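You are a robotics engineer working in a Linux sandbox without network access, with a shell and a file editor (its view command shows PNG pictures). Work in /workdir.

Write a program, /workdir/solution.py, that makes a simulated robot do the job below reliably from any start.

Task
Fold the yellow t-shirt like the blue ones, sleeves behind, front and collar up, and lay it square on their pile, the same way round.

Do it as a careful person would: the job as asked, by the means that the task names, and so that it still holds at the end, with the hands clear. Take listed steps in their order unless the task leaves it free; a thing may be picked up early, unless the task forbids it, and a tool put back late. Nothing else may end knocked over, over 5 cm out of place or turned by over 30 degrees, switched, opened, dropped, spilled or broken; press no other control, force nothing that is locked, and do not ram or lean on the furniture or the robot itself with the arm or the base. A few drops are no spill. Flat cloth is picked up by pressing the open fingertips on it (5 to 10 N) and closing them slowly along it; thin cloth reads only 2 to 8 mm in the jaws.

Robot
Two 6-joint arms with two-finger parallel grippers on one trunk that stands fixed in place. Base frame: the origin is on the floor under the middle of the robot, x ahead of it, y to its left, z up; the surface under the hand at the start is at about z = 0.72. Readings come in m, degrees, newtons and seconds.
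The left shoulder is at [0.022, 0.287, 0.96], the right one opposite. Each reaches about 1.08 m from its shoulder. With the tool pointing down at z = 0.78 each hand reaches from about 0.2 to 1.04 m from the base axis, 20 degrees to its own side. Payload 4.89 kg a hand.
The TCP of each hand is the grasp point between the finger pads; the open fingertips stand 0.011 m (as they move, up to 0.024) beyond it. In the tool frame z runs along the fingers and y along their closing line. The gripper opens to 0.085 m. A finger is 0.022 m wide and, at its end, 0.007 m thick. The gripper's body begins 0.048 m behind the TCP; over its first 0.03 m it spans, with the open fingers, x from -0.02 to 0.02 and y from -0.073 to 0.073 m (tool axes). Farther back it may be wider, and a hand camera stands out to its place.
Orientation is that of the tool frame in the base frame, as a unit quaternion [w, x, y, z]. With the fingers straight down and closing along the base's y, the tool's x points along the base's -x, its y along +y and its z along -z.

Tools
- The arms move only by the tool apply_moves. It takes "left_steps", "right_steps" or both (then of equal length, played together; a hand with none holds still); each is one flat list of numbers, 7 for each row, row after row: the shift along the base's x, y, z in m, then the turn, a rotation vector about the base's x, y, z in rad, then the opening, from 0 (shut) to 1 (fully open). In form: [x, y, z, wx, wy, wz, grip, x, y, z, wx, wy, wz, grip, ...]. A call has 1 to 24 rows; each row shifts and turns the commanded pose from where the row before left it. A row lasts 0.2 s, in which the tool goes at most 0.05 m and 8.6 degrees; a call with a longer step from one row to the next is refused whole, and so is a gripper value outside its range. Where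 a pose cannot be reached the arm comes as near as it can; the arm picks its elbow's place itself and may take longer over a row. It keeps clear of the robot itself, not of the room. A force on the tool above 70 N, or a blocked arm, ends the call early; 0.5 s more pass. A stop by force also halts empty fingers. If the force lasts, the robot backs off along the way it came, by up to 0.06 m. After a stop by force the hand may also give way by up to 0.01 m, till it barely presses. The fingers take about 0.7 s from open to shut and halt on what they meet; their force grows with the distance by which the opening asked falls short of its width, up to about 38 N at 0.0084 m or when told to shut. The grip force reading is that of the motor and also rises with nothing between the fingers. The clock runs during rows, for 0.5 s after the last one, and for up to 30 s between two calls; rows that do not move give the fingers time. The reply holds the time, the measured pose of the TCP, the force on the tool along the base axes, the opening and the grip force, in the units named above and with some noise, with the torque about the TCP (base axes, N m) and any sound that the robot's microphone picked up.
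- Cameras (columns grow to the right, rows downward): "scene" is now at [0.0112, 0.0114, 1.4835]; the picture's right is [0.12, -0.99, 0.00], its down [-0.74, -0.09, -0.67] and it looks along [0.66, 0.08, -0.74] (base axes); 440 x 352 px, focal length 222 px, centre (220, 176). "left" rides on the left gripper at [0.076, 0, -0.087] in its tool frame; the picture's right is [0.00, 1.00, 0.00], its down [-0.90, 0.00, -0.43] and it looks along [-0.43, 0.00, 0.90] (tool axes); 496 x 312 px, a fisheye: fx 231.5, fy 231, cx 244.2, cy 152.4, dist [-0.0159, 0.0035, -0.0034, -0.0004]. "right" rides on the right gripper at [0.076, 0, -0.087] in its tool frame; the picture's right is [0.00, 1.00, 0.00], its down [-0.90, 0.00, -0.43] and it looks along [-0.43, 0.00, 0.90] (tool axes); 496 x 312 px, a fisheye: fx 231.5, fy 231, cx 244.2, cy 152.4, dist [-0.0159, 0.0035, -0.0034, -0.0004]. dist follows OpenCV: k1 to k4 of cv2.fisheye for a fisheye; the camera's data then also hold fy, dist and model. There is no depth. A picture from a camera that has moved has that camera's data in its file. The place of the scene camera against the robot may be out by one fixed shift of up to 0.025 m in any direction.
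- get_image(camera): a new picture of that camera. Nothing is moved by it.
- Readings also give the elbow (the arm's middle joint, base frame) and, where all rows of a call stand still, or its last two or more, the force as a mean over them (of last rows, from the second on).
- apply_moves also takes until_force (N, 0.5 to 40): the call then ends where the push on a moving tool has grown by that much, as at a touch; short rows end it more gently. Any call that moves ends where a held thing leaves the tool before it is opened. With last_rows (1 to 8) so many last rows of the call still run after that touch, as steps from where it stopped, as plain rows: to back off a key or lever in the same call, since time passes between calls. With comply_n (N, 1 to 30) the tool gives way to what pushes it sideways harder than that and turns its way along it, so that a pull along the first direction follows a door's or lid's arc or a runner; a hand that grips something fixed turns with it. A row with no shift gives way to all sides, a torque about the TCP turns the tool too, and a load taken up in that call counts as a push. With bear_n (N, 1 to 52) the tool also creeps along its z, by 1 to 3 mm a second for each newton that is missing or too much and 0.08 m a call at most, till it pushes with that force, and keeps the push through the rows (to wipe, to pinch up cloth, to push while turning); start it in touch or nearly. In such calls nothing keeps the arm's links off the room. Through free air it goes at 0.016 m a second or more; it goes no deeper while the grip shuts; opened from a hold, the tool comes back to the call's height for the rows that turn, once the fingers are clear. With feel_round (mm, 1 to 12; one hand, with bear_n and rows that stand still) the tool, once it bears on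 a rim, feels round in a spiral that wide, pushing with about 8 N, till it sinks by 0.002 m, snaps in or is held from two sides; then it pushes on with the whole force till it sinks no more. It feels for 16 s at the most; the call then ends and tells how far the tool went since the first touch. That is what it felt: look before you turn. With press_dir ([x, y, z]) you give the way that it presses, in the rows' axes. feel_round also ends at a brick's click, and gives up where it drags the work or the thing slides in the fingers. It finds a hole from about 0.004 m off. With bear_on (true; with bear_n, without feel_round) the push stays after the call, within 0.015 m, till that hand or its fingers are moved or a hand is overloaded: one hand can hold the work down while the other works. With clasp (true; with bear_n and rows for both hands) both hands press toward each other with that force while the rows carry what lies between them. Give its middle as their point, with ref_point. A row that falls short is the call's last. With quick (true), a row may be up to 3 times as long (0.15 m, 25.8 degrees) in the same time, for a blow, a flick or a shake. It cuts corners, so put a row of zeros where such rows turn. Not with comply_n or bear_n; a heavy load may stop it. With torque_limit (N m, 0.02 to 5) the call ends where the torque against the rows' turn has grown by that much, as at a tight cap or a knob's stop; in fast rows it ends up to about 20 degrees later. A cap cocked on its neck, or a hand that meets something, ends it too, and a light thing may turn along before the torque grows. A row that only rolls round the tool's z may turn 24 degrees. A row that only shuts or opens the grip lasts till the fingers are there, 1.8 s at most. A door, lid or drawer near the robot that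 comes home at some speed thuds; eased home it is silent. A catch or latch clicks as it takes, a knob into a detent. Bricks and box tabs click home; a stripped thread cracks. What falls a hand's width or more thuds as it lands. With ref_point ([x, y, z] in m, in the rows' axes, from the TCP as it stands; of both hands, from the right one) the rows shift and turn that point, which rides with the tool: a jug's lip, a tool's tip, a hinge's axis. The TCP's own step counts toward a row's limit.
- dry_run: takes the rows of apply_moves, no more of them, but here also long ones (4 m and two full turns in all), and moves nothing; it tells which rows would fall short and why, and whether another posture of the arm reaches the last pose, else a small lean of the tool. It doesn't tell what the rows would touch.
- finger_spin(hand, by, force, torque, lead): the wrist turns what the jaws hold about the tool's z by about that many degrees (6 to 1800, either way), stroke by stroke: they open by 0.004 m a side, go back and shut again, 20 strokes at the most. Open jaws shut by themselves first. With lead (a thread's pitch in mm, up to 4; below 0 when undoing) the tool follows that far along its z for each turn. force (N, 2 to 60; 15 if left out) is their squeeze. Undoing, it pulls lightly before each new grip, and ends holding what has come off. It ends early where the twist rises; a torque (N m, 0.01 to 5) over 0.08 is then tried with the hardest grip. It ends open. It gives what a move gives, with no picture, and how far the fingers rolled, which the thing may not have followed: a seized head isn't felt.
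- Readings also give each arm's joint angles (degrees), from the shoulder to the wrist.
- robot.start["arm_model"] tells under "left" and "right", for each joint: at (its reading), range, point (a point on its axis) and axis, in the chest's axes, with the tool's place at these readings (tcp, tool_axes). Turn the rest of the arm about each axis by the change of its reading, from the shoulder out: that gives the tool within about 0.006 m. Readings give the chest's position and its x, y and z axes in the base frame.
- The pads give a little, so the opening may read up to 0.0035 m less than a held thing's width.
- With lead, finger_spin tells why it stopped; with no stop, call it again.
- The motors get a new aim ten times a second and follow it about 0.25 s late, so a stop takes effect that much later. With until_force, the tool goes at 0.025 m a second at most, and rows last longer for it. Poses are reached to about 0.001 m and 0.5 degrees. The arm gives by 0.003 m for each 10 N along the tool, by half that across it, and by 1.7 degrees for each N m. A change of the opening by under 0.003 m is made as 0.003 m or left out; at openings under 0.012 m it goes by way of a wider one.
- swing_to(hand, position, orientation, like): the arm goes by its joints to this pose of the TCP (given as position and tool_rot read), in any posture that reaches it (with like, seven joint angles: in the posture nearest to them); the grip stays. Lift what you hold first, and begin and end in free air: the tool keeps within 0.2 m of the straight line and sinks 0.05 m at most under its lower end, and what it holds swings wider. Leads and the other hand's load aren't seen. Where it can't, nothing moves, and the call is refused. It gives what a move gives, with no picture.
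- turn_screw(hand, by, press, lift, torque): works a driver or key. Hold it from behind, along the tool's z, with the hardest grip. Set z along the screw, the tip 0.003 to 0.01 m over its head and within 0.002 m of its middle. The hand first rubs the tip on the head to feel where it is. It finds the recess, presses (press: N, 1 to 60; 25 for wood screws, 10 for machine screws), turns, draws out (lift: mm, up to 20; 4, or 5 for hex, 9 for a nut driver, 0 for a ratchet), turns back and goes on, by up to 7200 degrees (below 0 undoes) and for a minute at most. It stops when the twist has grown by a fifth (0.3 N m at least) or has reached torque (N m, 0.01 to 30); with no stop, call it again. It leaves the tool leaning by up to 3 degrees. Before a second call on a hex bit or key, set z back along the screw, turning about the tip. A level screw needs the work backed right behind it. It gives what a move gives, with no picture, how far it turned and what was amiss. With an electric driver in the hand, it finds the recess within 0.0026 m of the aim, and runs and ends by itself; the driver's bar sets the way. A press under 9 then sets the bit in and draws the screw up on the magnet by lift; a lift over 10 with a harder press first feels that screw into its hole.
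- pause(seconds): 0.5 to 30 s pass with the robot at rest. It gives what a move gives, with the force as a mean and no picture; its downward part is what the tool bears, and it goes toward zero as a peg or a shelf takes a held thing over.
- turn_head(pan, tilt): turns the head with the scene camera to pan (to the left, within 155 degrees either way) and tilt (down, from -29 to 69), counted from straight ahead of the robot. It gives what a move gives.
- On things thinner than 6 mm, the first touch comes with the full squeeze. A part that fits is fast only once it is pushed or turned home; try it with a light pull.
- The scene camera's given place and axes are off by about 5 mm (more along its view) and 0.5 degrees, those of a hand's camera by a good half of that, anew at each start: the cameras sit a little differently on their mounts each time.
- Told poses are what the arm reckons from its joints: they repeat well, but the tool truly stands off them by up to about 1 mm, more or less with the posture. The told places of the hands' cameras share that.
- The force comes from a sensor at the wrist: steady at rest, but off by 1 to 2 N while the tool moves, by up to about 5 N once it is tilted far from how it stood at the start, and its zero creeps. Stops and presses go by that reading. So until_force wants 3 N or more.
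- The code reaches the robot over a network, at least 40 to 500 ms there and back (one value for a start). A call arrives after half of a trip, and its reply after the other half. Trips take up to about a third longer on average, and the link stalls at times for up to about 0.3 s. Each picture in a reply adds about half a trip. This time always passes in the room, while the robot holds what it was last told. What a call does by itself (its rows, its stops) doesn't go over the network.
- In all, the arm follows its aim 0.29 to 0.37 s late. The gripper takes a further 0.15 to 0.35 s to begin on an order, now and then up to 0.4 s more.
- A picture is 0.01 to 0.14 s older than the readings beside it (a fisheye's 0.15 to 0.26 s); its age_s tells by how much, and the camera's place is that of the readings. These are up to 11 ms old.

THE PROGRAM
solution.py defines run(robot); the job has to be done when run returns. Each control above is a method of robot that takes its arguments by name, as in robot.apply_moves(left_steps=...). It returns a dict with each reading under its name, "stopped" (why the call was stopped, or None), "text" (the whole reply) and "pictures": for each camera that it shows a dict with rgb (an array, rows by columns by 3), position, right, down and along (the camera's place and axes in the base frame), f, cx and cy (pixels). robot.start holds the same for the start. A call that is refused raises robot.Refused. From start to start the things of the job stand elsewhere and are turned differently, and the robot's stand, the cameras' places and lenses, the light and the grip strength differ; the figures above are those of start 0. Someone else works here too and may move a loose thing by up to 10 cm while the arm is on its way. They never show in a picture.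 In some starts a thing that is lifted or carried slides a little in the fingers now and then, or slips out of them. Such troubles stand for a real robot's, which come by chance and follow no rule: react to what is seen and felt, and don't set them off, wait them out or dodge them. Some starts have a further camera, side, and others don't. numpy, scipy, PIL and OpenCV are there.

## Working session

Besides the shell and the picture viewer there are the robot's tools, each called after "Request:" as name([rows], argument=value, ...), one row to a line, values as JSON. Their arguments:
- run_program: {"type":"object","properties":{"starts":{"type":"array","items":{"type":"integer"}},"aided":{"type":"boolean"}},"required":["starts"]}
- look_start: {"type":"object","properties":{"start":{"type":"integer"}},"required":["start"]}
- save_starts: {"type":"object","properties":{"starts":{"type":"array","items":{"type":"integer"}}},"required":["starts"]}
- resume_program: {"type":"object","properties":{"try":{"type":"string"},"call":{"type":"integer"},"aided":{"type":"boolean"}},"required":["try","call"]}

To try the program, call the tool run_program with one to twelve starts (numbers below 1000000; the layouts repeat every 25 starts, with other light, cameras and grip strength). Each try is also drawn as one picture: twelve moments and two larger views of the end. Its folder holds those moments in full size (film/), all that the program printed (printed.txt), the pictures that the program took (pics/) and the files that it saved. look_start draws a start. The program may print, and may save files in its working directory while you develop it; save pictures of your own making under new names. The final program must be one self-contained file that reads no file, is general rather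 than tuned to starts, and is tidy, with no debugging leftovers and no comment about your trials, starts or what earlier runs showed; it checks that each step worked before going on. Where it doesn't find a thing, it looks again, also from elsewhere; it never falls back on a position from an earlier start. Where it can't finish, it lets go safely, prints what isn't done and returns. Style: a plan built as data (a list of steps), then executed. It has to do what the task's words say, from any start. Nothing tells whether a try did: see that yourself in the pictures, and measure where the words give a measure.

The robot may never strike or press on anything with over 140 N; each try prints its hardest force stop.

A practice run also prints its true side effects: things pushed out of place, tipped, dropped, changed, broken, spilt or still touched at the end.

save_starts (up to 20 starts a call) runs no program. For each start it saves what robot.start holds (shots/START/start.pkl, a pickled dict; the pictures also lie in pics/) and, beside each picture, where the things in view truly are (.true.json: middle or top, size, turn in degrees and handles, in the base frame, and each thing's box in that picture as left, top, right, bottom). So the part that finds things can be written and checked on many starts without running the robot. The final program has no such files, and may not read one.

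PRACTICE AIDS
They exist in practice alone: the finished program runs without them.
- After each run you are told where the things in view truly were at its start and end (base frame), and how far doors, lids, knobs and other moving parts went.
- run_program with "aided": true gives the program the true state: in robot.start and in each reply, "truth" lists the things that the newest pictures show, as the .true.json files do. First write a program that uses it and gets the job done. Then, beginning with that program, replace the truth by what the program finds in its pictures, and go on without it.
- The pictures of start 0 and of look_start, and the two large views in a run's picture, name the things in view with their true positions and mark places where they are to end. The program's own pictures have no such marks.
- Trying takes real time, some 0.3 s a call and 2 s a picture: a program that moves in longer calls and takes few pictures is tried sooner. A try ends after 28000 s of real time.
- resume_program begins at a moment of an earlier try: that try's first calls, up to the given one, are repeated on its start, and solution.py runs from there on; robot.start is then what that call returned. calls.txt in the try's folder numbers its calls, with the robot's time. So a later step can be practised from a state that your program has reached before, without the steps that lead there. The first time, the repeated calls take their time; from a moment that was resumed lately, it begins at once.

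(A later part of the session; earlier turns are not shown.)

```bash
cd /workdir && mkdir -p bak && cp -r src bak/src_041 && wc -l src/*.py && cat src/f_job.py
```

```text
  547 src/a_core.py
  163 src/b_room.py
  150 src/c_sheet.py
  417 src/d_skills.py
  239 src/e_plans.py
  368 src/f_job.py
   22 src/z_run.py
 1906 total
# ---------------------------------------------------------------- the job

FOLDED_WIDTH = 0.935
PATIENCE = 1000


class Job(Cell):
    """The steps of the job. Each one looks at what it has done, and raises a Setback if that will not do."""

    def __init__(self, robot):
        super().__init__(robot)
        self.shirt = self.packet = self.hand = self.aim = self.pile_home = None
        self.aims = [Aim(side, *style) for side in (1, -1) for style in ((0.04, 0.06, 0.012), (0.0, 0.14, 0.006))]

    def has_time(self):
        return self.arms.reading["t"] < PATIENCE

    # ---- finding things

    def scan(self, find, views=()):
        """Find something in the given views, or else by turning the head about."""
        views, found = list(views), None
        for pan in (None, 0, -45, 45, -90, 90):
            if pan is not None:
                self.arms.reading = self.robot.turn_head(pan=pan, tilt=45)
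                views += self.shoot("scene")
            found = find(views) if views else None
            if found is not None:
                break
        return found, views

    def survey(self):
        """Find the shirt, the table and the pile."""
        first = [] if self.sheet else [View(self.robot.start["pictures"][camera], camera, self.robot.start)
                                       for camera in ("scene", *HANDS)]
        heap, views = self.scan(find_yellow, first)
        if heap is None:
            raise Setback("the yellow shirt is nowhere to be seen")
        close = self.look(heap, HANDS, 0.52)
        if self.pile is None:
            self.table, views = self.scan(lambda views: find_table(views, heap), views + close)
        if self.table is None:
            raise Setback("the table's edges are not to be seen")
        self.sheet = Sheet(close, heap, self.table, 0.015)
        if self.pile is None:
            self.find_pile(views)

    def find_pile(self, views=()):
        spot, _ = self.scan(lambda views: find_blue(views, self.table), views)
        for height in (0.38, 0.48) if spot is not None else ():
            hand = self.best_hand(spot)
            views = [view for aside in (-0.11, 0.0) for view in self.look(spot, [hand], height, aside)]
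            if len(views) == 2 and (pile := measure_pile(views[1], spot, pile_height(views, spot), self.table)):
                self.pile = pile
                return
        raise Setback("the pile of blue shirts is not to be seen")

    def recover(self):
        """Let go, look at the shirt and the pile anew, and take a shirt that lies on the pile off it."""
        self.release_all()
        if self.pile:
            try:
                self.see(self.sheet.centre)
            except Setback:
                self.survey()
            if self.pile.distance(self.sheet.centre) < -0.03 and self.sheet.area < 0.06:
                self.draw_off_pile()
            if self.pile.distance(self.sheet.outline).min() > 0.01:
                self.check_pile()

    # ---- spreading the shirt out

    def make_room(self):
        """Push the pile aside for the time being, if it takes up the only place that both hands reach."""
        if self.pile_home is None and (shift := plan_room(self.table, self.pile, self.sheet)):
            self.pile_home = self.pile.origin
            self.push_pile(shift)
            self.check_pile()
            self.see(self.sheet.centre)

    def spread_out(self):
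        """Hang the shirt from one end and lay it down, till it lies flat and face down where it can be folded."""
        holds = [None, None]
        while self.has_time():
            tracer = Tracer(self.sheet)
            yoke = tracer.find(YOKE, NECK)
            free = shoulders_free(self.sheet, yoke)
            self.shirt = flat_shirt(self.sheet, yoke)
            if self.shirt and not face_up(yoke) and self.awkwardness(self.shirt) < (8.0 if holds[-1] else 3.0):
                return
            tail = self.shirt or tracer.find(TAIL, HEM, yoke.ahead if free else None)
            ends = {"shoulders": free and shoulder_grips(yoke, "shoulders" in holds and self.sheet.area < 0.09),
                    "hem": (self.shirt or tail.score > (0.5 if self.sheet.area > 0.085 else 0.6)) and hem_grips(self.sheet, tail)}
            ends = {end: grips for end, grips in ends.items() if grips and can_take(grips) and holds[-2:] != [end, end]}
            end = min(ends, key=lambda end: sum(radius(hand, grip.edge) for hand, grip in ends[end].items()), default=None)
            holds.append(end)
            if end:
                self.lay_by_end(ends[end], end == "shoulders", shake=not free)
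            else:
                self.lay_by_far_tips(holds[2:].count(None) - 1)
        raise Setback("the shirt would not lie flat")

    def awkwardness(self, shirt):
        return folding_effort(shirt) + crowding(shirt, self.table, self.pile)

    def lay_by_end(self, grips, collar_first, shake):
        """Hang the shirt from both corners of one end, and lay it down with that end away from the robot."""
        spots = {hand: grip.spot for hand, grip in grips.items()}
        line = spots["left"] - spots["right"]
        half = norm(line) / 2 + 0.002 + 0.011 * abs(unit(line) @ grips["left"].inward)
        drop = 0.03 + SHOULDER[1] * collar_first

        def wish(ends, ways):
            return self.awkwardness(Frame(ends + drop * ways, ways) if collar_first else Frame(ends - (LENGTH - drop) * ways, -ways))

        lay = self.plan_lay({hand: SIDE[hand] * half for hand in HANDS}, LENGTH - drop, HALF_WIDTH, wish, self.sheet.centre)
        self.pinch({hand: replace(grip, turn=self.turn_for(lay, spots)) for hand, grip in grips.items()})
        self.hoist(lay)
        if shake:
            self.shake()
        self.lay_down(lay)
        self.let_go(HANDS, dict.fromkeys(HANDS, WIPE * lay.way))
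        self.see(lay.end - 0.42 * lay.hang * lay.way)

    def far_tip(self, origin, hands):
        """The hand and the grip for the tip of the outline that is farthest from a point and within reach."""
        outline = self.sheet.outline
        worth = np.array([norm(outline - origin) - 0.02 * effort(hand, outline) - 0.005 * radius(hand, outline)
                          - 2 * over(0.0, self.room(outline)) for hand in hands])
        i, j = np.unravel_index(worth.argmax(), worth.shape)
        return hands[i], Grip(outline[j], self.sheet.inward(outline[j]), 0.035, top=0.02 if self.sheet.area > 0.036 else 0.04)

    def trail(self, origin, hang, wish):
        """Hang the shirt from its tip farthest from a point, and lay it out long."""
        hand, grip = self.far_tip(origin, HANDS)
        lay = self.plan_lay({hand: 0.0}, hang, 0.13, lambda ends, ways: wish(hand, ends, ends - hang * ways), self.sheet.centre)
        self.pinch({hand: grip})
        self.hoist(lay)
        self.lay_down(lay)
        self.check_hold([hand])
        return hand, lay

    def lay_by_far_tips(self, repeats):
        """What hangs lowest is a corner: find two corners that way, and spread the shirt between them.

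        Each repeat begins at another side of the shirt."""
        origin = self.sheet.centre + 0.2 * (repeats > 0) * heading(bearing(self.table.inward) + 2.4 * (repeats - 1))
        if self.sheet.area < 0.07:
            hand, lay = self.trail(origin, 0.42, lambda hand, ends, lows: 2 * np.minimum(
                *(effort(either, lows + 0.05 * outward(either, lows)) for either in HANDS)))
            self.let_go([hand])
            origin = lay.end
            self.see(lay.end - 0.18 * lay.way, level=0.01)
        hand, lay = self.trail(origin, 0.47, lambda hand, ends, lows: 2 * pair_effort(
            {hand: ends, OTHER[hand]: lows + 0.06 * outward(OTHER[hand], lows)}))
        self.see(lay.end - 0.34 * lay.way, [OTHER[hand]], 0.42, 0.01)
        other, grip = self.far_tip(lay.end, [OTHER[hand]])
        self.pinch({other: grip})
        half = norm(grip.spot - lay.end) / 2 - 0.005
        lay = self.plan_lay({hand: SIDE[hand] * half for hand in HANDS}, 0.31, 0.2, lambda ends, ways: sum(
            effort(hand, ends - 0.26 * ways + 0.08 * outward(hand, ends - 0.26 * ways)) for hand in HANDS), self.sheet.centre)
        self.hoist(lay)
        if all(map(self.arms.holds, HANDS)):
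            lay = self.pull_taut(lay)
        self.lay_down(lay)
        self.let_go(HANDS)
        self.see(lay.end - 0.12 * lay.way)

    # ---- folding

    def see_in_place(self, flat_sides=()):
        """Look at the shirt and follow a small shift of it, by its collar and by the sides that still lie flat."""
        shirt = self.shirt
        before = {side: side_reach(self.sheet, shirt, side, WAIST) for side in flat_sides}
        self.see(shirt.place(0, LENGTH / 2), level=0.006)
        neck = Tracer(self.sheet).find(NECKLINE, NECK, shirt.ahead, slack=0.15).place(*NECK)
        shifts = [side * (side_reach(self.sheet, shirt, side, WAIST) - reach) for side, reach in before.items()]
        waist = shirt.place(np.mean(shifts or middle_at(self.sheet, shirt, [WAIST])), WAIST)
        if max(norm(neck - shirt.place(*NECK)), norm(waist - shirt.place(0, WAIST))) > 0.045:
            raise Setback("the shirt has shifted")
        self.shirt = shirt_frame(neck, waist)

    def fold_side(self, side, first):
        """Fold a sleeve and its side of the body onto the back, by the cuff and the hem's corner: at once, or in turn."""
        shirt, half = self.shirt, FOLDED_WIDTH * self.pile.width / 2
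        corner = next((y for y in np.arange(SIDE_END[1], 0.34, -0.01)
                       if side_reach(self.sheet, shirt, side, y + 0.01) > side_reach(self.sheet, shirt, side, WAIST) - 0.012), 0.34)

        def grips(holds):
            return {hand: Grip(shirt.place(side * side_reach(self.sheet, shirt, side, y), y), -side * left_of(shirt.ahead),
                               0.026 if y < WAIST else 0.02) for hand, y in holds.items()}

        def fold(holds, spring=0.0):
            creases = {hand: half - 0.006 - spring + (not first) * (half - side_reach(self.sheet, shirt, -side, y)) / 2
                       for hand, y in holds.items()}
            self.pinch(grips(holds))
            throws = {}
            for hand in holds:
                x, y = shirt.local(self.arms.position(hand)[:2])
                target = shirt.place(side * (2 * creases[hand] + 0.006) - x, y)
                throws[hand] = Throw(target, 0.012 if first else 0.019) if y < WAIST else Throw(target, 0.012, 0.015)
            self.fold_over(throws, 0.22)

        cuff_hand, lone_hand = (min(HANDS, key=lambda hand: way(shirt, side, hand)) for way in (side_effort, lone_effort))
        both = {cuff_hand: CUFF[1], OTHER[cuff_hand]: corner}
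        if side_effort(shirt, side, cuff_hand) < lone_effort(shirt, side, lone_hand) and self.can_pinch(grips(both)):
            fold(both)
        else:
            fold({lone_hand: corner - 0.02}, 0.002)
            self.see(shirt.place(0, LENGTH / 2), level=0.006)
            fold({lone_hand: CUFF[1]}, 0.008)
        self.see_in_place([-side] if first else [])
        edge = np.array([side_reach(self.sheet, self.shirt, side, y) for y in np.arange(0.06, 0.41, 0.02)])
        if np.abs(edge - half).max() > 0.035:
            raise Setback("the side did not fold straight")

    def fold_hem(self):
        """Bring the hem up to just behind the shoulders."""
        shirt = self.shirt
        low, high = (middle_at(self.sheet, shirt, ys) for ys in ((0.36, 0.38, 0.4), (0.06, 0.1, 0.14, 0.18)))
        self.pinch(end_grips(self.sheet, shirt, (low - 0.066, low + 0.066), 0.3, bite=0.035, top=0.025))
        held = {hand: shirt.local(self.arms.position(hand)[:2]) for hand in HANDS}
        lag = 0.015 * (1 + shirt.ahead @ unit(shirt.origin))  # an edge that is carried away from the robot falls shorter
        self.fold_over({hand: Throw(shirt.place(x + high - low, 2 * self.pile.length + 0.009 - lag - y), 0.025)
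                        for hand, (x, y) in held.items()}, 0.34)
        self.see_packet(shirt.place(high, 0.11), shirt.ahead, HANDS)
        if abs(self.packet.length - self.pile.length) > 0.045:
            raise Setback("the hem did not come up to the collar")

    def see_packet(self, target, ahead, hands, base=0.0):
        self.see(target, hands, 0.38 + base, 0.008 + base)
        box = fit_box(self.sheet.grid, self.sheet.mask, ahead)
        if box.width > box.length + 0.02:
            box = fit_box(self.sheet.grid, self.sheet.mask, Tracer(self.sheet).find(FOLDED_NECKLINE, NECK).ahead)
        _, y = box.local(self.sheet.outline)
        self.packet = replace(box, origin=box.place(0, (y.min() + y.max()) / 2), length=np.ptp(y))

    def turn_over(self):
        """Hang the folded shirt from the corners of its fold and lay it front up."""
        packet, hand = self.packet, self.best_hand(self.pile.origin)
        half = max(packet.width / 2 - 0.022, 0.066)
        grips = end_grips(self.sheet, packet, (-half, half), 0.0, bite=0.035, rake=0.1, top=0.035)

        def wish(ends, ways):
            middle = ends - 0.08 * ways
            return (0.5 * np.abs(wrap(bearing(ways) - bearing(packet.ahead))) + 10 * over(radius(hand, middle), 0.84)
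                    + 10 * over(0.18, self.pile.distance(middle)))

        lay = self.plan_lay({hand: (half + 0.002) * np.sign(packet.local(grip.edge)[0]) for hand, grip in grips.items()},
                            0.2, 0.11, wish, packet.origin)
        turn = self.turn_for(lay, {hand: grip.spot for hand, grip in grips.items()})
        self.pinch({hand: replace(grip, turn=turn) for hand, grip in grips.items()}, lay.splay)
        self.hoist(lay)
        self.lay_down(lay, 0.025)
        self.check_hold(HANDS)
        self.let_go(HANDS, dict.fromkeys(HANDS, WIPE * lay.way))
        self.see_packet(lay.end - 0.08 * lay.way, -lay.way, [hand])

    def check_neat(self):
        if found := faults(self.sheet, self.packet, self.pile):
            raise Setback("the shirt is not folded neatly: " + ", ".join(found))

    # ---- onto the pile

    def check_pile(self):
        """Look at the pile again, since it may have been moved."""
        old = self.pile
        views = self.look(old.origin, [self.best_hand(old.origin)], 0.38)
        if views and (pile := measure_pile(views[0], old.origin, old.height, self.table)):
            self.pile = pile
        else:
            self.find_pile()
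        self.pile = replace(old, origin=self.pile.origin, ahead=self.pile.ahead * np.sign(self.pile.ahead @ old.ahead))

    def line_up(self):
        """Slide the folded shirt to where a straight pull on a corner of its fold takes it onto the pile."""
        self.check_neat()
        self.check_pile()
        self.hand = hand = self.best_hand(self.pile.origin)
        options = []
        for aim in self.aims:
            start, cost = plan_approach(self, self.packet, hand, aim)
            options.append((cost + plan_slide(self, hand, self.packet, start)[2], aim, start))
        _, self.aim, start = min(options, key=lambda option: option[0])
        for _ in range(3):
            self.slide(hand, *plan_slide(self, hand, self.packet, start)[:2])
            self.see_packet(start.origin, start.ahead, [hand])
            if norm(self.packet.origin - start.origin) < 0.025 and self.packet.ahead @ start.ahead > 0.985:
                return self.check_neat()
        raise Setback("the folded shirt would not slide into line")

    def tow(self, hand, aim, goal, heights):
        """Pull the folded shirt to a frame by a corner of its fold, at heights that go by the way done and left."""
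        packet = self.packet
        lead, turn = unit(aim.hitch(packet) - packet.origin), wrap(bearing(goal.ahead) - bearing(packet.ahead))
        edge = packet.origin + self.sheet.extent(packet.origin, lead, 0.012) * lead
        self.pinch({hand: Grip(edge, -lead, 0.04, rake=0.12, top=0.03, turn=turn)})
        held, first = self.arms.pose[hand], aim.course(packet)
        stations, path, courses = plan_tow(hand, held.position[:2], first, goal.place(*packet.local(held.position[:2])), first + turn)
        rise, levels = np.minimum(stations / 0.1, 1), heights(stations, stations[-1] - stations)
        self.arms.move(*({hand: dict(position=at(path[i], levels[i]), yaw=held.yaw + courses[i] - first,
                                     tilt=held.tilt + rise[i] * (-0.2 * heading(courses[i]) - held.tilt))}
                         for i in range(1, len(path))))
        self.check_hold([hand])
        self.let_go([hand], {hand: 0.022 * heading(courses[-1])})

    def draw_onto_pile(self):
        """Lift the leading corner over the pile, so that the rest follows smoothly, and set it on the pile's corner."""
        pile, aim = self.pile, self.aim
        self.tow(self.hand, aim, Frame(pile.place(aim.side * aim.aside, aim.along), pile.ahead),
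                 lambda done, left: 0.02 + np.minimum(done / 0.1, 1) * (pile.height + np.minimum(0.055, 1.7 * left + 0.004)))

    def draw_off_pile(self):
        hand, pile = self.best_hand(self.pile.origin), self.pile
        self.see_packet(pile.origin, pile.ahead, [hand], pile.height)
        aim, goal = plan_retreat(self, self.packet, hand, self.aims)
        self.tow(hand, aim, goal, lambda done, left: 0.02 + np.minimum(left / 0.15, 1) * (pile.height + 0.015))
        self.see_packet(goal.origin, goal.ahead, [hand])

    def check_stack(self):
        """Compare the shirt's edges and corners with the pile's; a miss corrects the aim for the next try."""
        pile = self.pile
        self.see_packet(pile.origin, pile.ahead, [self.hand], pile.height)
        self.check_neat()
        half, signs = np.array([pile.width, pile.length]) / 2, np.array([(-1, -1), (-1, 1), (1, 1), (1, -1)])
        outline = np.transpose(pile.local(self.sheet.outline))
        corners = np.transpose(pile.local(self.packet.place(*(signs * [self.packet.width, self.packet.length] / 2).T)))
        if np.abs([outline.max(0) - half, outline.min(0) + half, *(corners - signs * half)]).max() > 0.022:
            self.aim.correct(self.packet, pile)
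            raise Setback("the shirt does not lie square on the pile")
        if blue_showing(self.sheet, self.packet):
            raise Setback("the pile has been moved")

    def put_pile_back(self):
        for _ in range(3):
            if self.pile_home is None or abs(shift := self.pile.local(self.pile_home)[0]) < 0.02:
                return
            self.push_pile(shift)
            self.see_packet(self.pile.origin, self.pile.ahead, [self.hand], self.pile.height)
            self.pile = replace(self.pile, origin=self.packet.origin, ahead=self.packet.ahead)
            self.check_neat()
        raise Setback("the pile would not go back to its place")


@dataclass
class Step:
    """`again_from` names the step to go back to after a setback."""
    name: str
    action: Callable
    arguments: tuple = ()
    again_from: str = "make room if need be"


PLAN = [
    Step("find the shirt and the pile", Job.survey, again_from="find the shirt and the pile"),
    Step("make room if need be", Job.make_room),
    Step("spread the shirt out", Job.spread_out),
    Step("fold the first sleeve behind", Job.fold_side, (1, True)),
    Step("fold the second sleeve behind", Job.fold_side, (-1, False)),
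    Step("fold the hem up", Job.fold_hem),
    Step("turn the shirt front up", Job.turn_over),
    Step("line it up beside the pile", Job.line_up),
    Step("draw it onto the pile", Job.draw_onto_pile),
    Step("see that it lies square", Job.check_stack, again_from="line it up beside the pile"),
    Step("leave the pile in its place", Job.put_pile_back),
]
```

```bash
cd /workdir && cat src/e_plans.py
```

```text
# ---------------------------------------------------------------- judging the shirt

def face_up(match):
    return max(score for name, score in match.strokes.items() if "front neck" in name) > 0.3


def side_reach(sheet, shirt, side, y):
    """How far the cloth reaches to one side of the shirt's middle line."""
    return sheet.extent(shirt.place(0, y), side * left_of(shirt.ahead))


def shoulders_free(sheet, yoke):
    """Whether both shoulder seams lie on the outline, with the sleeves joining on."""
    return yoke.score > 0.6 and sheet.area > 0.055 and all(
        yoke.strokes["shoulder", side] > 0.45 and norm(sheet.outline - yoke.place(side * SHOULDER[0], SHOULDER[1])).min() < 0.014
        for side in (1, -1))


def middle_at(sheet, shirt, ys):
    """How far the middle of the cloth lies to the left of the shirt's middle line, at these distances from the collar."""
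    return np.median([side_reach(sheet, shirt, 1, y) - side_reach(sheet, shirt, -1, y) for y in ys]) / 2


def shirt_frame(neck, waist):
    ahead = unit(neck - waist)
    return Frame(neck + NECK[1] * ahead, ahead)


def flat_shirt(sheet, yoke):
    """The shirt's frame if its body lies spread out and smooth, else None; sleeves and corners may be turned in."""
    shirt = shirt_frame(yoke.place(*NECK), yoke.place(middle_at(sheet, yoke, (0.28, WAIST, 0.34)), WAIST))
    panel = shirt.place(*np.meshgrid(np.linspace(-0.1, 0.1, 40), np.linspace(0.04, 0.39, 70)))
    reach = [side_reach(sheet, shirt, side, y) for side in (1, -1) for y in (0.11, 0.15, 0.22, 0.28, 0.34)]
    ends = np.array([sheet.extent(shirt.place(x, 0), -shirt.ahead) for x in (-0.09, -0.03, 0.03, 0.09)])
    spread = (yoke.score > 0.63 and yoke.strokes["collar"] > 0.6 and shirt.ahead @ yoke.ahead > 0.985
              and np.abs(ends - LENGTH).max() < 0.029 and sheet.creases(panel) < 0.022 and min(reach) > HALF_WIDTH - 0.024)
    return shirt if spread else None


def shoulder_grips(yoke, by_collar):
    """Grips on the shoulders' tips; or nearer the collar, clear of a corner of the hem that lies on a shoulder."""
    x, y = (0.082, 0.019) if by_collar else SHOULDER
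    return pair_up([Grip(yoke.place(side * x, y), -yoke.ahead, 0.024 if by_collar else 0.03) for side in (1, -1)])


def end_grips(sheet, frame, xs, y, **style):
    """Two grips, at these x, on the cloth's end beyond `y`."""
    starts = [frame.place(x, y) for x in xs]
    return pair_up([Grip(start - sheet.extent(start, -frame.ahead) * frame.ahead, frame.ahead, **style) for start in starts])


def hem_grips(sheet, tail):
    """Grips on the hem's corners: across the hem if it faces the robot, else from the sides."""
    if tail.ahead @ tail.place(*HEM) > 0:
        xs = [side * np.clip(side_reach(sheet, tail, side, LENGTH - 0.025) - 0.018, 0.095, HALF_WIDTH - 0.026) for side in (1, -1)]
        return end_grips(sheet, tail, xs, LENGTH - 0.06)
    return pair_up([Grip(tail.place(side * HALF_WIDTH, LENGTH - 0.025), -side * left_of(tail.ahead)) for side in (1, -1)])


def can_take(grips):
    spots = {hand: grip.edge for hand, grip in grips.items()}
    return pair_effort(spots) < 1.6 and splay_needed(spots, 0.03) < 1


def side_effort(shirt, side, hand):
    """How awkward it is to fold a side with its cuff in this hand and its hem in the other."""
    holds = {hand: CUFF, OTHER[hand]: SIDE_END}
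    edges, ends = ({hand: shirt.place(side * (x + share * (0.2 - 2 * x)), y) for hand, (x, y) in holds.items()} for share in (0, 1))
    return sum(pinch_effort(hand, edges[hand], -side * left_of(shirt.ahead)) + effort(hand, ends[hand]) for hand in HANDS) + sum(
        5 * over(np.abs(wrap(bearing(spots["left"] - spots["right"]) - np.pi / 2)), 1.92) for spots in (edges, ends))


def lone_effort(shirt, side, hand):
    """How awkward it is to fold a side with one hand, which makes a less even crease than two."""
    return 1.5 + sum(pinch_effort(hand, shirt.place(side * x, y), -side * left_of(shirt.ahead)) for x, y in (CUFF, SIDE_END))


def folding_effort(shirt):
    """How awkward it is to fold shirts that lie flat at these places."""
    cost = sum(np.min([way(shirt, side, hand) for way in (side_effort, lone_effort) for hand in HANDS], 0) for side in (1, -1))
    options = []
    for side in (1, -1):
        hem, collar, fold = ({hand: shirt.place(side * SIDE[hand] * 0.068, y) for hand in HANDS} for y in (LENGTH, 0.02, 0.21))
        options.append(pair_effort(hem) + 0.5 * pair_effort(collar) + pair_effort(fold, 0.1) + 0.5 * sum(
            pinch_effort(hand, spots[hand], shirt.ahead) for hand in HANDS for spots in (hem, fold)))
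    return cost + np.minimum(*options)


def crowding(shirt, table, pile):
    """How badly the table's edge and the pile get in the way of shirts that lie flat at these places."""
    cost = sum(60 * over(0.1, pile.distance(shirt.place(0, y))) for y in (0.11, 0.22, 0.33))
    for side in (1, -1):
        for x, y in ((0.05, 0.0), *SLEEVE[1:3], (HALF_WIDTH, 0.3), (HALF_WIDTH, LENGTH)):
            room = room_at(shirt.place(side * x, y), table, pile)
            cost += 30 * over(0.01, room) + 0.5 * over(0.06, room)
    return cost


def plan_room(table, pile, sheet):
    """How far to its left the pile has to go to leave a place for folding; mostly not at all."""
    middles, aheads = Grid(np.array([0.6, 0.0]), 0.5, 0.025).xy.reshape(-1, 1, 2), heading(np.radians(np.arange(0, 360, 10)))
    middles = middles[table.margin(middles[:, 0]) > 0.12]
    shirts = Frame(middles + LENGTH / 2 * aheads, aheads)
    efforts = folding_effort(shirts)

    def cost(shift):
        moved = replace(pile, origin=pile.place(shift, 0))
        swept = replace(pile, origin=pile.place(shift / 2, 0), width=pile.width + abs(shift))
        beyond = moved.place(np.sign(shift) * (pile.width / 2 + 0.04), 0)
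        bother = (4.5 + 3 * min(effort(hand, beyond) for hand in HANDS) + 60 * over(0.16, table.margin(moved.origin))
                  + 200 * over(0.01, swept.distance(sheet.points).min()))
        return (efforts + crowding(shirts, table, moved)).min() + (shift != 0) * bother

    return min(np.arange(-9, 10) * 0.04, key=cost)


def faults(sheet, packet, pile):
    """What keeps a folded shirt from looking like those on the pile."""
    collar = Tracer(sheet).find(FOLDED_NECKLINE, NECK, packet.ahead, slack=0.15)
    x, y = packet.local(collar.place(*NECK))
    top = packet.place(*np.meshgrid(np.linspace(-0.07, 0.07, 30), np.linspace(-0.02, 0.09, 24)))
    tests = {"its size is off": max(abs(packet.width - pile.width), abs(packet.length - pile.length - 0.002)) > 0.023,
             "something sticks out": packet.distance(sheet.outline).max() > 0.015,
             "it is not square": sheet.area < 0.885 * packet.width * packet.length,
             "its top is creased": sheet.creases(top) > 0.033,
             "its collar does not show in the middle": not face_up(collar) or abs(x) > 0.02 or y > -0.06}
    return [fault for fault, found in tests.items() if found]


def blue_showing(sheet, packet):
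    """Whether the pile stands out from under the folded shirt."""
    outside = packet.distance(sheet.grid.xy)
    return ((blueness(sheet.rgb) > 0.2) & (outside > 0.022) & (outside < 0.1)).sum() * sheet.grid.cell ** 2 > 0.00015


# ---------------------------------------------------------------- the way onto the pile

TOW_LENGTH = 0.16


@dataclass
class Aim:
    """A shirt is towed by its fold, `inset` from a corner. It falls short `aside` and `along`,
    and trails turned by `slew` from the line through its middle."""
    side: int
    inset: float
    slew: float
    along: float
    aside: float = 0.005

    def hitch(self, packet):
        return packet.place(self.side * (packet.width / 2 - self.inset), packet.length / 2)

    def course(self, packet):
        return bearing(self.hitch(packet) - packet.origin) + self.side * self.slew

    def correct(self, packet, pile):
        x, y = pile.local(packet.place(self.side * 0.065, 0.08))
        self.aside += 0.6 * np.clip(0.065 - self.side * x, -0.02, 0.02)
        self.along += 0.6 * np.clip(0.08 - y, -0.02, 0.02)
        self.slew += 0.5 * np.clip(self.side * wrap(bearing(pile.ahead) - bearing(packet.ahead)), -0.15, 0.15)


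def plan_approach(cell, packet, hand, aim):
    """Where the folded shirt has to lie to be drawn onto the pile with this aim: frame and cost.

    Best is straight behind the pile; where that is out of reach it starts from further round."""
    goal = replace(packet, origin=cell.pile.origin, ahead=cell.pile.ahead)
    lead = aim.hitch(goal) - goal.origin
    swing, gap, veer = (values.ravel() for values in np.meshgrid(
        np.radians(np.arange(-100, 101, 5)), np.arange(0.06, 0.22, 0.015), np.radians(np.arange(-60, 61, 5))))
    tip = goal.origin - lead - gap[:, None] * heading(bearing(lead) + swing)
    course = heading(bearing(lead) + veer)
    start = replace(packet, origin=tip - norm(lead) * course, ahead=heading(bearing(goal.ahead) + veer))
    lean = over(lean_needed(hand, tip), 0)
    knuckle = tip + 0.02 * course - 0.2 * over(lean, 0.1)[:, None] * outward(hand, tip)
    astray = dot(tip - aim.hitch(goal), left_of(heading(aim.course(goal))))
    cost = (2 * veer ** 2 + 40 * astray ** 2 + 2 * gap + pinch_effort(hand, tip, -course) + 4 * lean ** 2
            + effort(hand, tip - 0.08 * course) + 40 * over(0.03, cell.pile.distance(knuckle)) - 8 * aim.inset)
    for x in (-0.5, 0, 0.5):
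        for y in (-0.5, 0, 0.5):
            cost += 30 * over(0.0, cell.room(start.place(x * packet.width, y * packet.length)))
    best = cost.argmin()
    return replace(start, origin=start.origin[best], ahead=start.ahead[best]), cost[best]


def plan_retreat(cell, packet, hand, aims):
    """With which of these aims the shirt is drawn off the pile, and to which frame."""
    options = []
    for aim in aims:
        corner = aim.hitch(packet)
        for turn in np.radians(np.arange(-80, 81, 5)):
            way = heading(bearing(corner - packet.origin) + turn)
            tip = corner + 0.33 * way
            goal = replace(packet, origin=tip - norm(corner - packet.origin) * way, ahead=heading(bearing(packet.ahead) + turn))
            cost = (turn ** 2 + effort(hand, tip) + effort(hand, goal.origin) + pinch_effort(hand, corner, unit(packet.origin - corner))
                    + 30 * over(0.02, cell.table.margin(tip)) + 30 * over(0.1, cell.room(goal.origin)) - 8 * aim.inset)
            options.append((cost, aim, goal))
    return min(options, key=lambda option: option[0])[1:]


def plan_slide(cell, hand, packet, start):
    """The spot to press, the stops on its way and their cost: turn while clear of the pile, then go straight."""
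    inset = np.clip(radius(hand, start.origin) - 0.9, 0, 0.06)
    pressed = start.local(start.origin - inset * outward(hand, start.origin))
    spot, end = packet.place(*pressed), start.place(*pressed)
    via = Grid(packet.origin, 0.6, 0.03).xy.reshape(-1, 2)
    cost = norm(via - packet.origin) + norm(via - start.origin) + 0.5 * over(0.3, norm(via - packet.origin)) * 0.2
    for share in np.linspace(0.2, 1, 5):
        turning, going = packet.origin + share * (via - packet.origin), start.origin + share * (via - start.origin)
        cost += 20 * (over(0.165, cell.pile.distance(turning)) + over(0.1, cell.table.margin(turning))
                      + over(radius(hand, turning), 0.88) + over(0.38, np.minimum(radius(hand, turning), radius(hand, going))))
        for x, y in ((-1, -1), (-1, 0), (-1, 1), (0, -1), (0, 1), (1, -1), (1, 0), (1, 1)):
            rim = going + start.place(x * packet.width / 2, y * packet.length / 2) - start.origin
            cost += 20 * (over(0.015, cell.pile.distance(rim)) + over(-0.03, cell.table.margin(rim)))
    turn = wrap(bearing(start.ahead) - bearing(packet.ahead))
    return spot, [(via[cost.argmin()] + end - start.origin, turn), (end, turn)], cost.min()


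def plan_tow(hand, begin, first, end, last):
    """The path for a held corner after which the shirt, trailing like a cart, has turned from one bearing to another."""
    lead, tail, steer_in, steer_out = (values.reshape(-1, 1) for values in np.meshgrid(
        *[[0.04, 0.08, 0.13, 0.19, 0.25]] * 2, np.radians(np.arange(-50, 51, 10)), np.radians(np.arange(-40, 41, 2.5))))
    s = np.linspace(0, 1, 30)[:, None]
    paths = ((1 - s) ** 3 * begin + 3 * s * (1 - s) ** 2 * (begin + lead[..., None] * heading(first + steer_in))
             + 3 * s ** 2 * (1 - s) * (end - tail[..., None] * heading(last + steer_out)) + s ** 3 * end)
    steps = np.diff(paths, axis=1)
    lengths, ways, courses = norm(steps), bearing(steps), np.full(paths.shape[:2], first)
    for i in range(len(s) - 1):
        courses[:, i + 1] = courses[:, i] + np.sin(ways[:, i] - courses[:, i]) * lengths[:, i] / TOW_LENGTH
    steering = wrap(ways - courses[:, :-1])
    best = (0.3 * lengths.sum(1) + ((steering ** 2 + 4 * steering ** 4) * lengths).sum(1)
            + 60 * wrap(courses[:, -1] - last) ** 2 + 20 * over(radius(hand, paths).max(1), 1.0)).argmin()
    run = np.concatenate([[0], np.cumsum(lengths[best])])
    stations = np.linspace(0, run[-1], int(run[-1] / 0.025) + 2)
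    path = np.stack([np.interp(stations, run, values) for values in paths[best].T], -1)
    return stations, path, np.interp(stations, run, courses[best])
```

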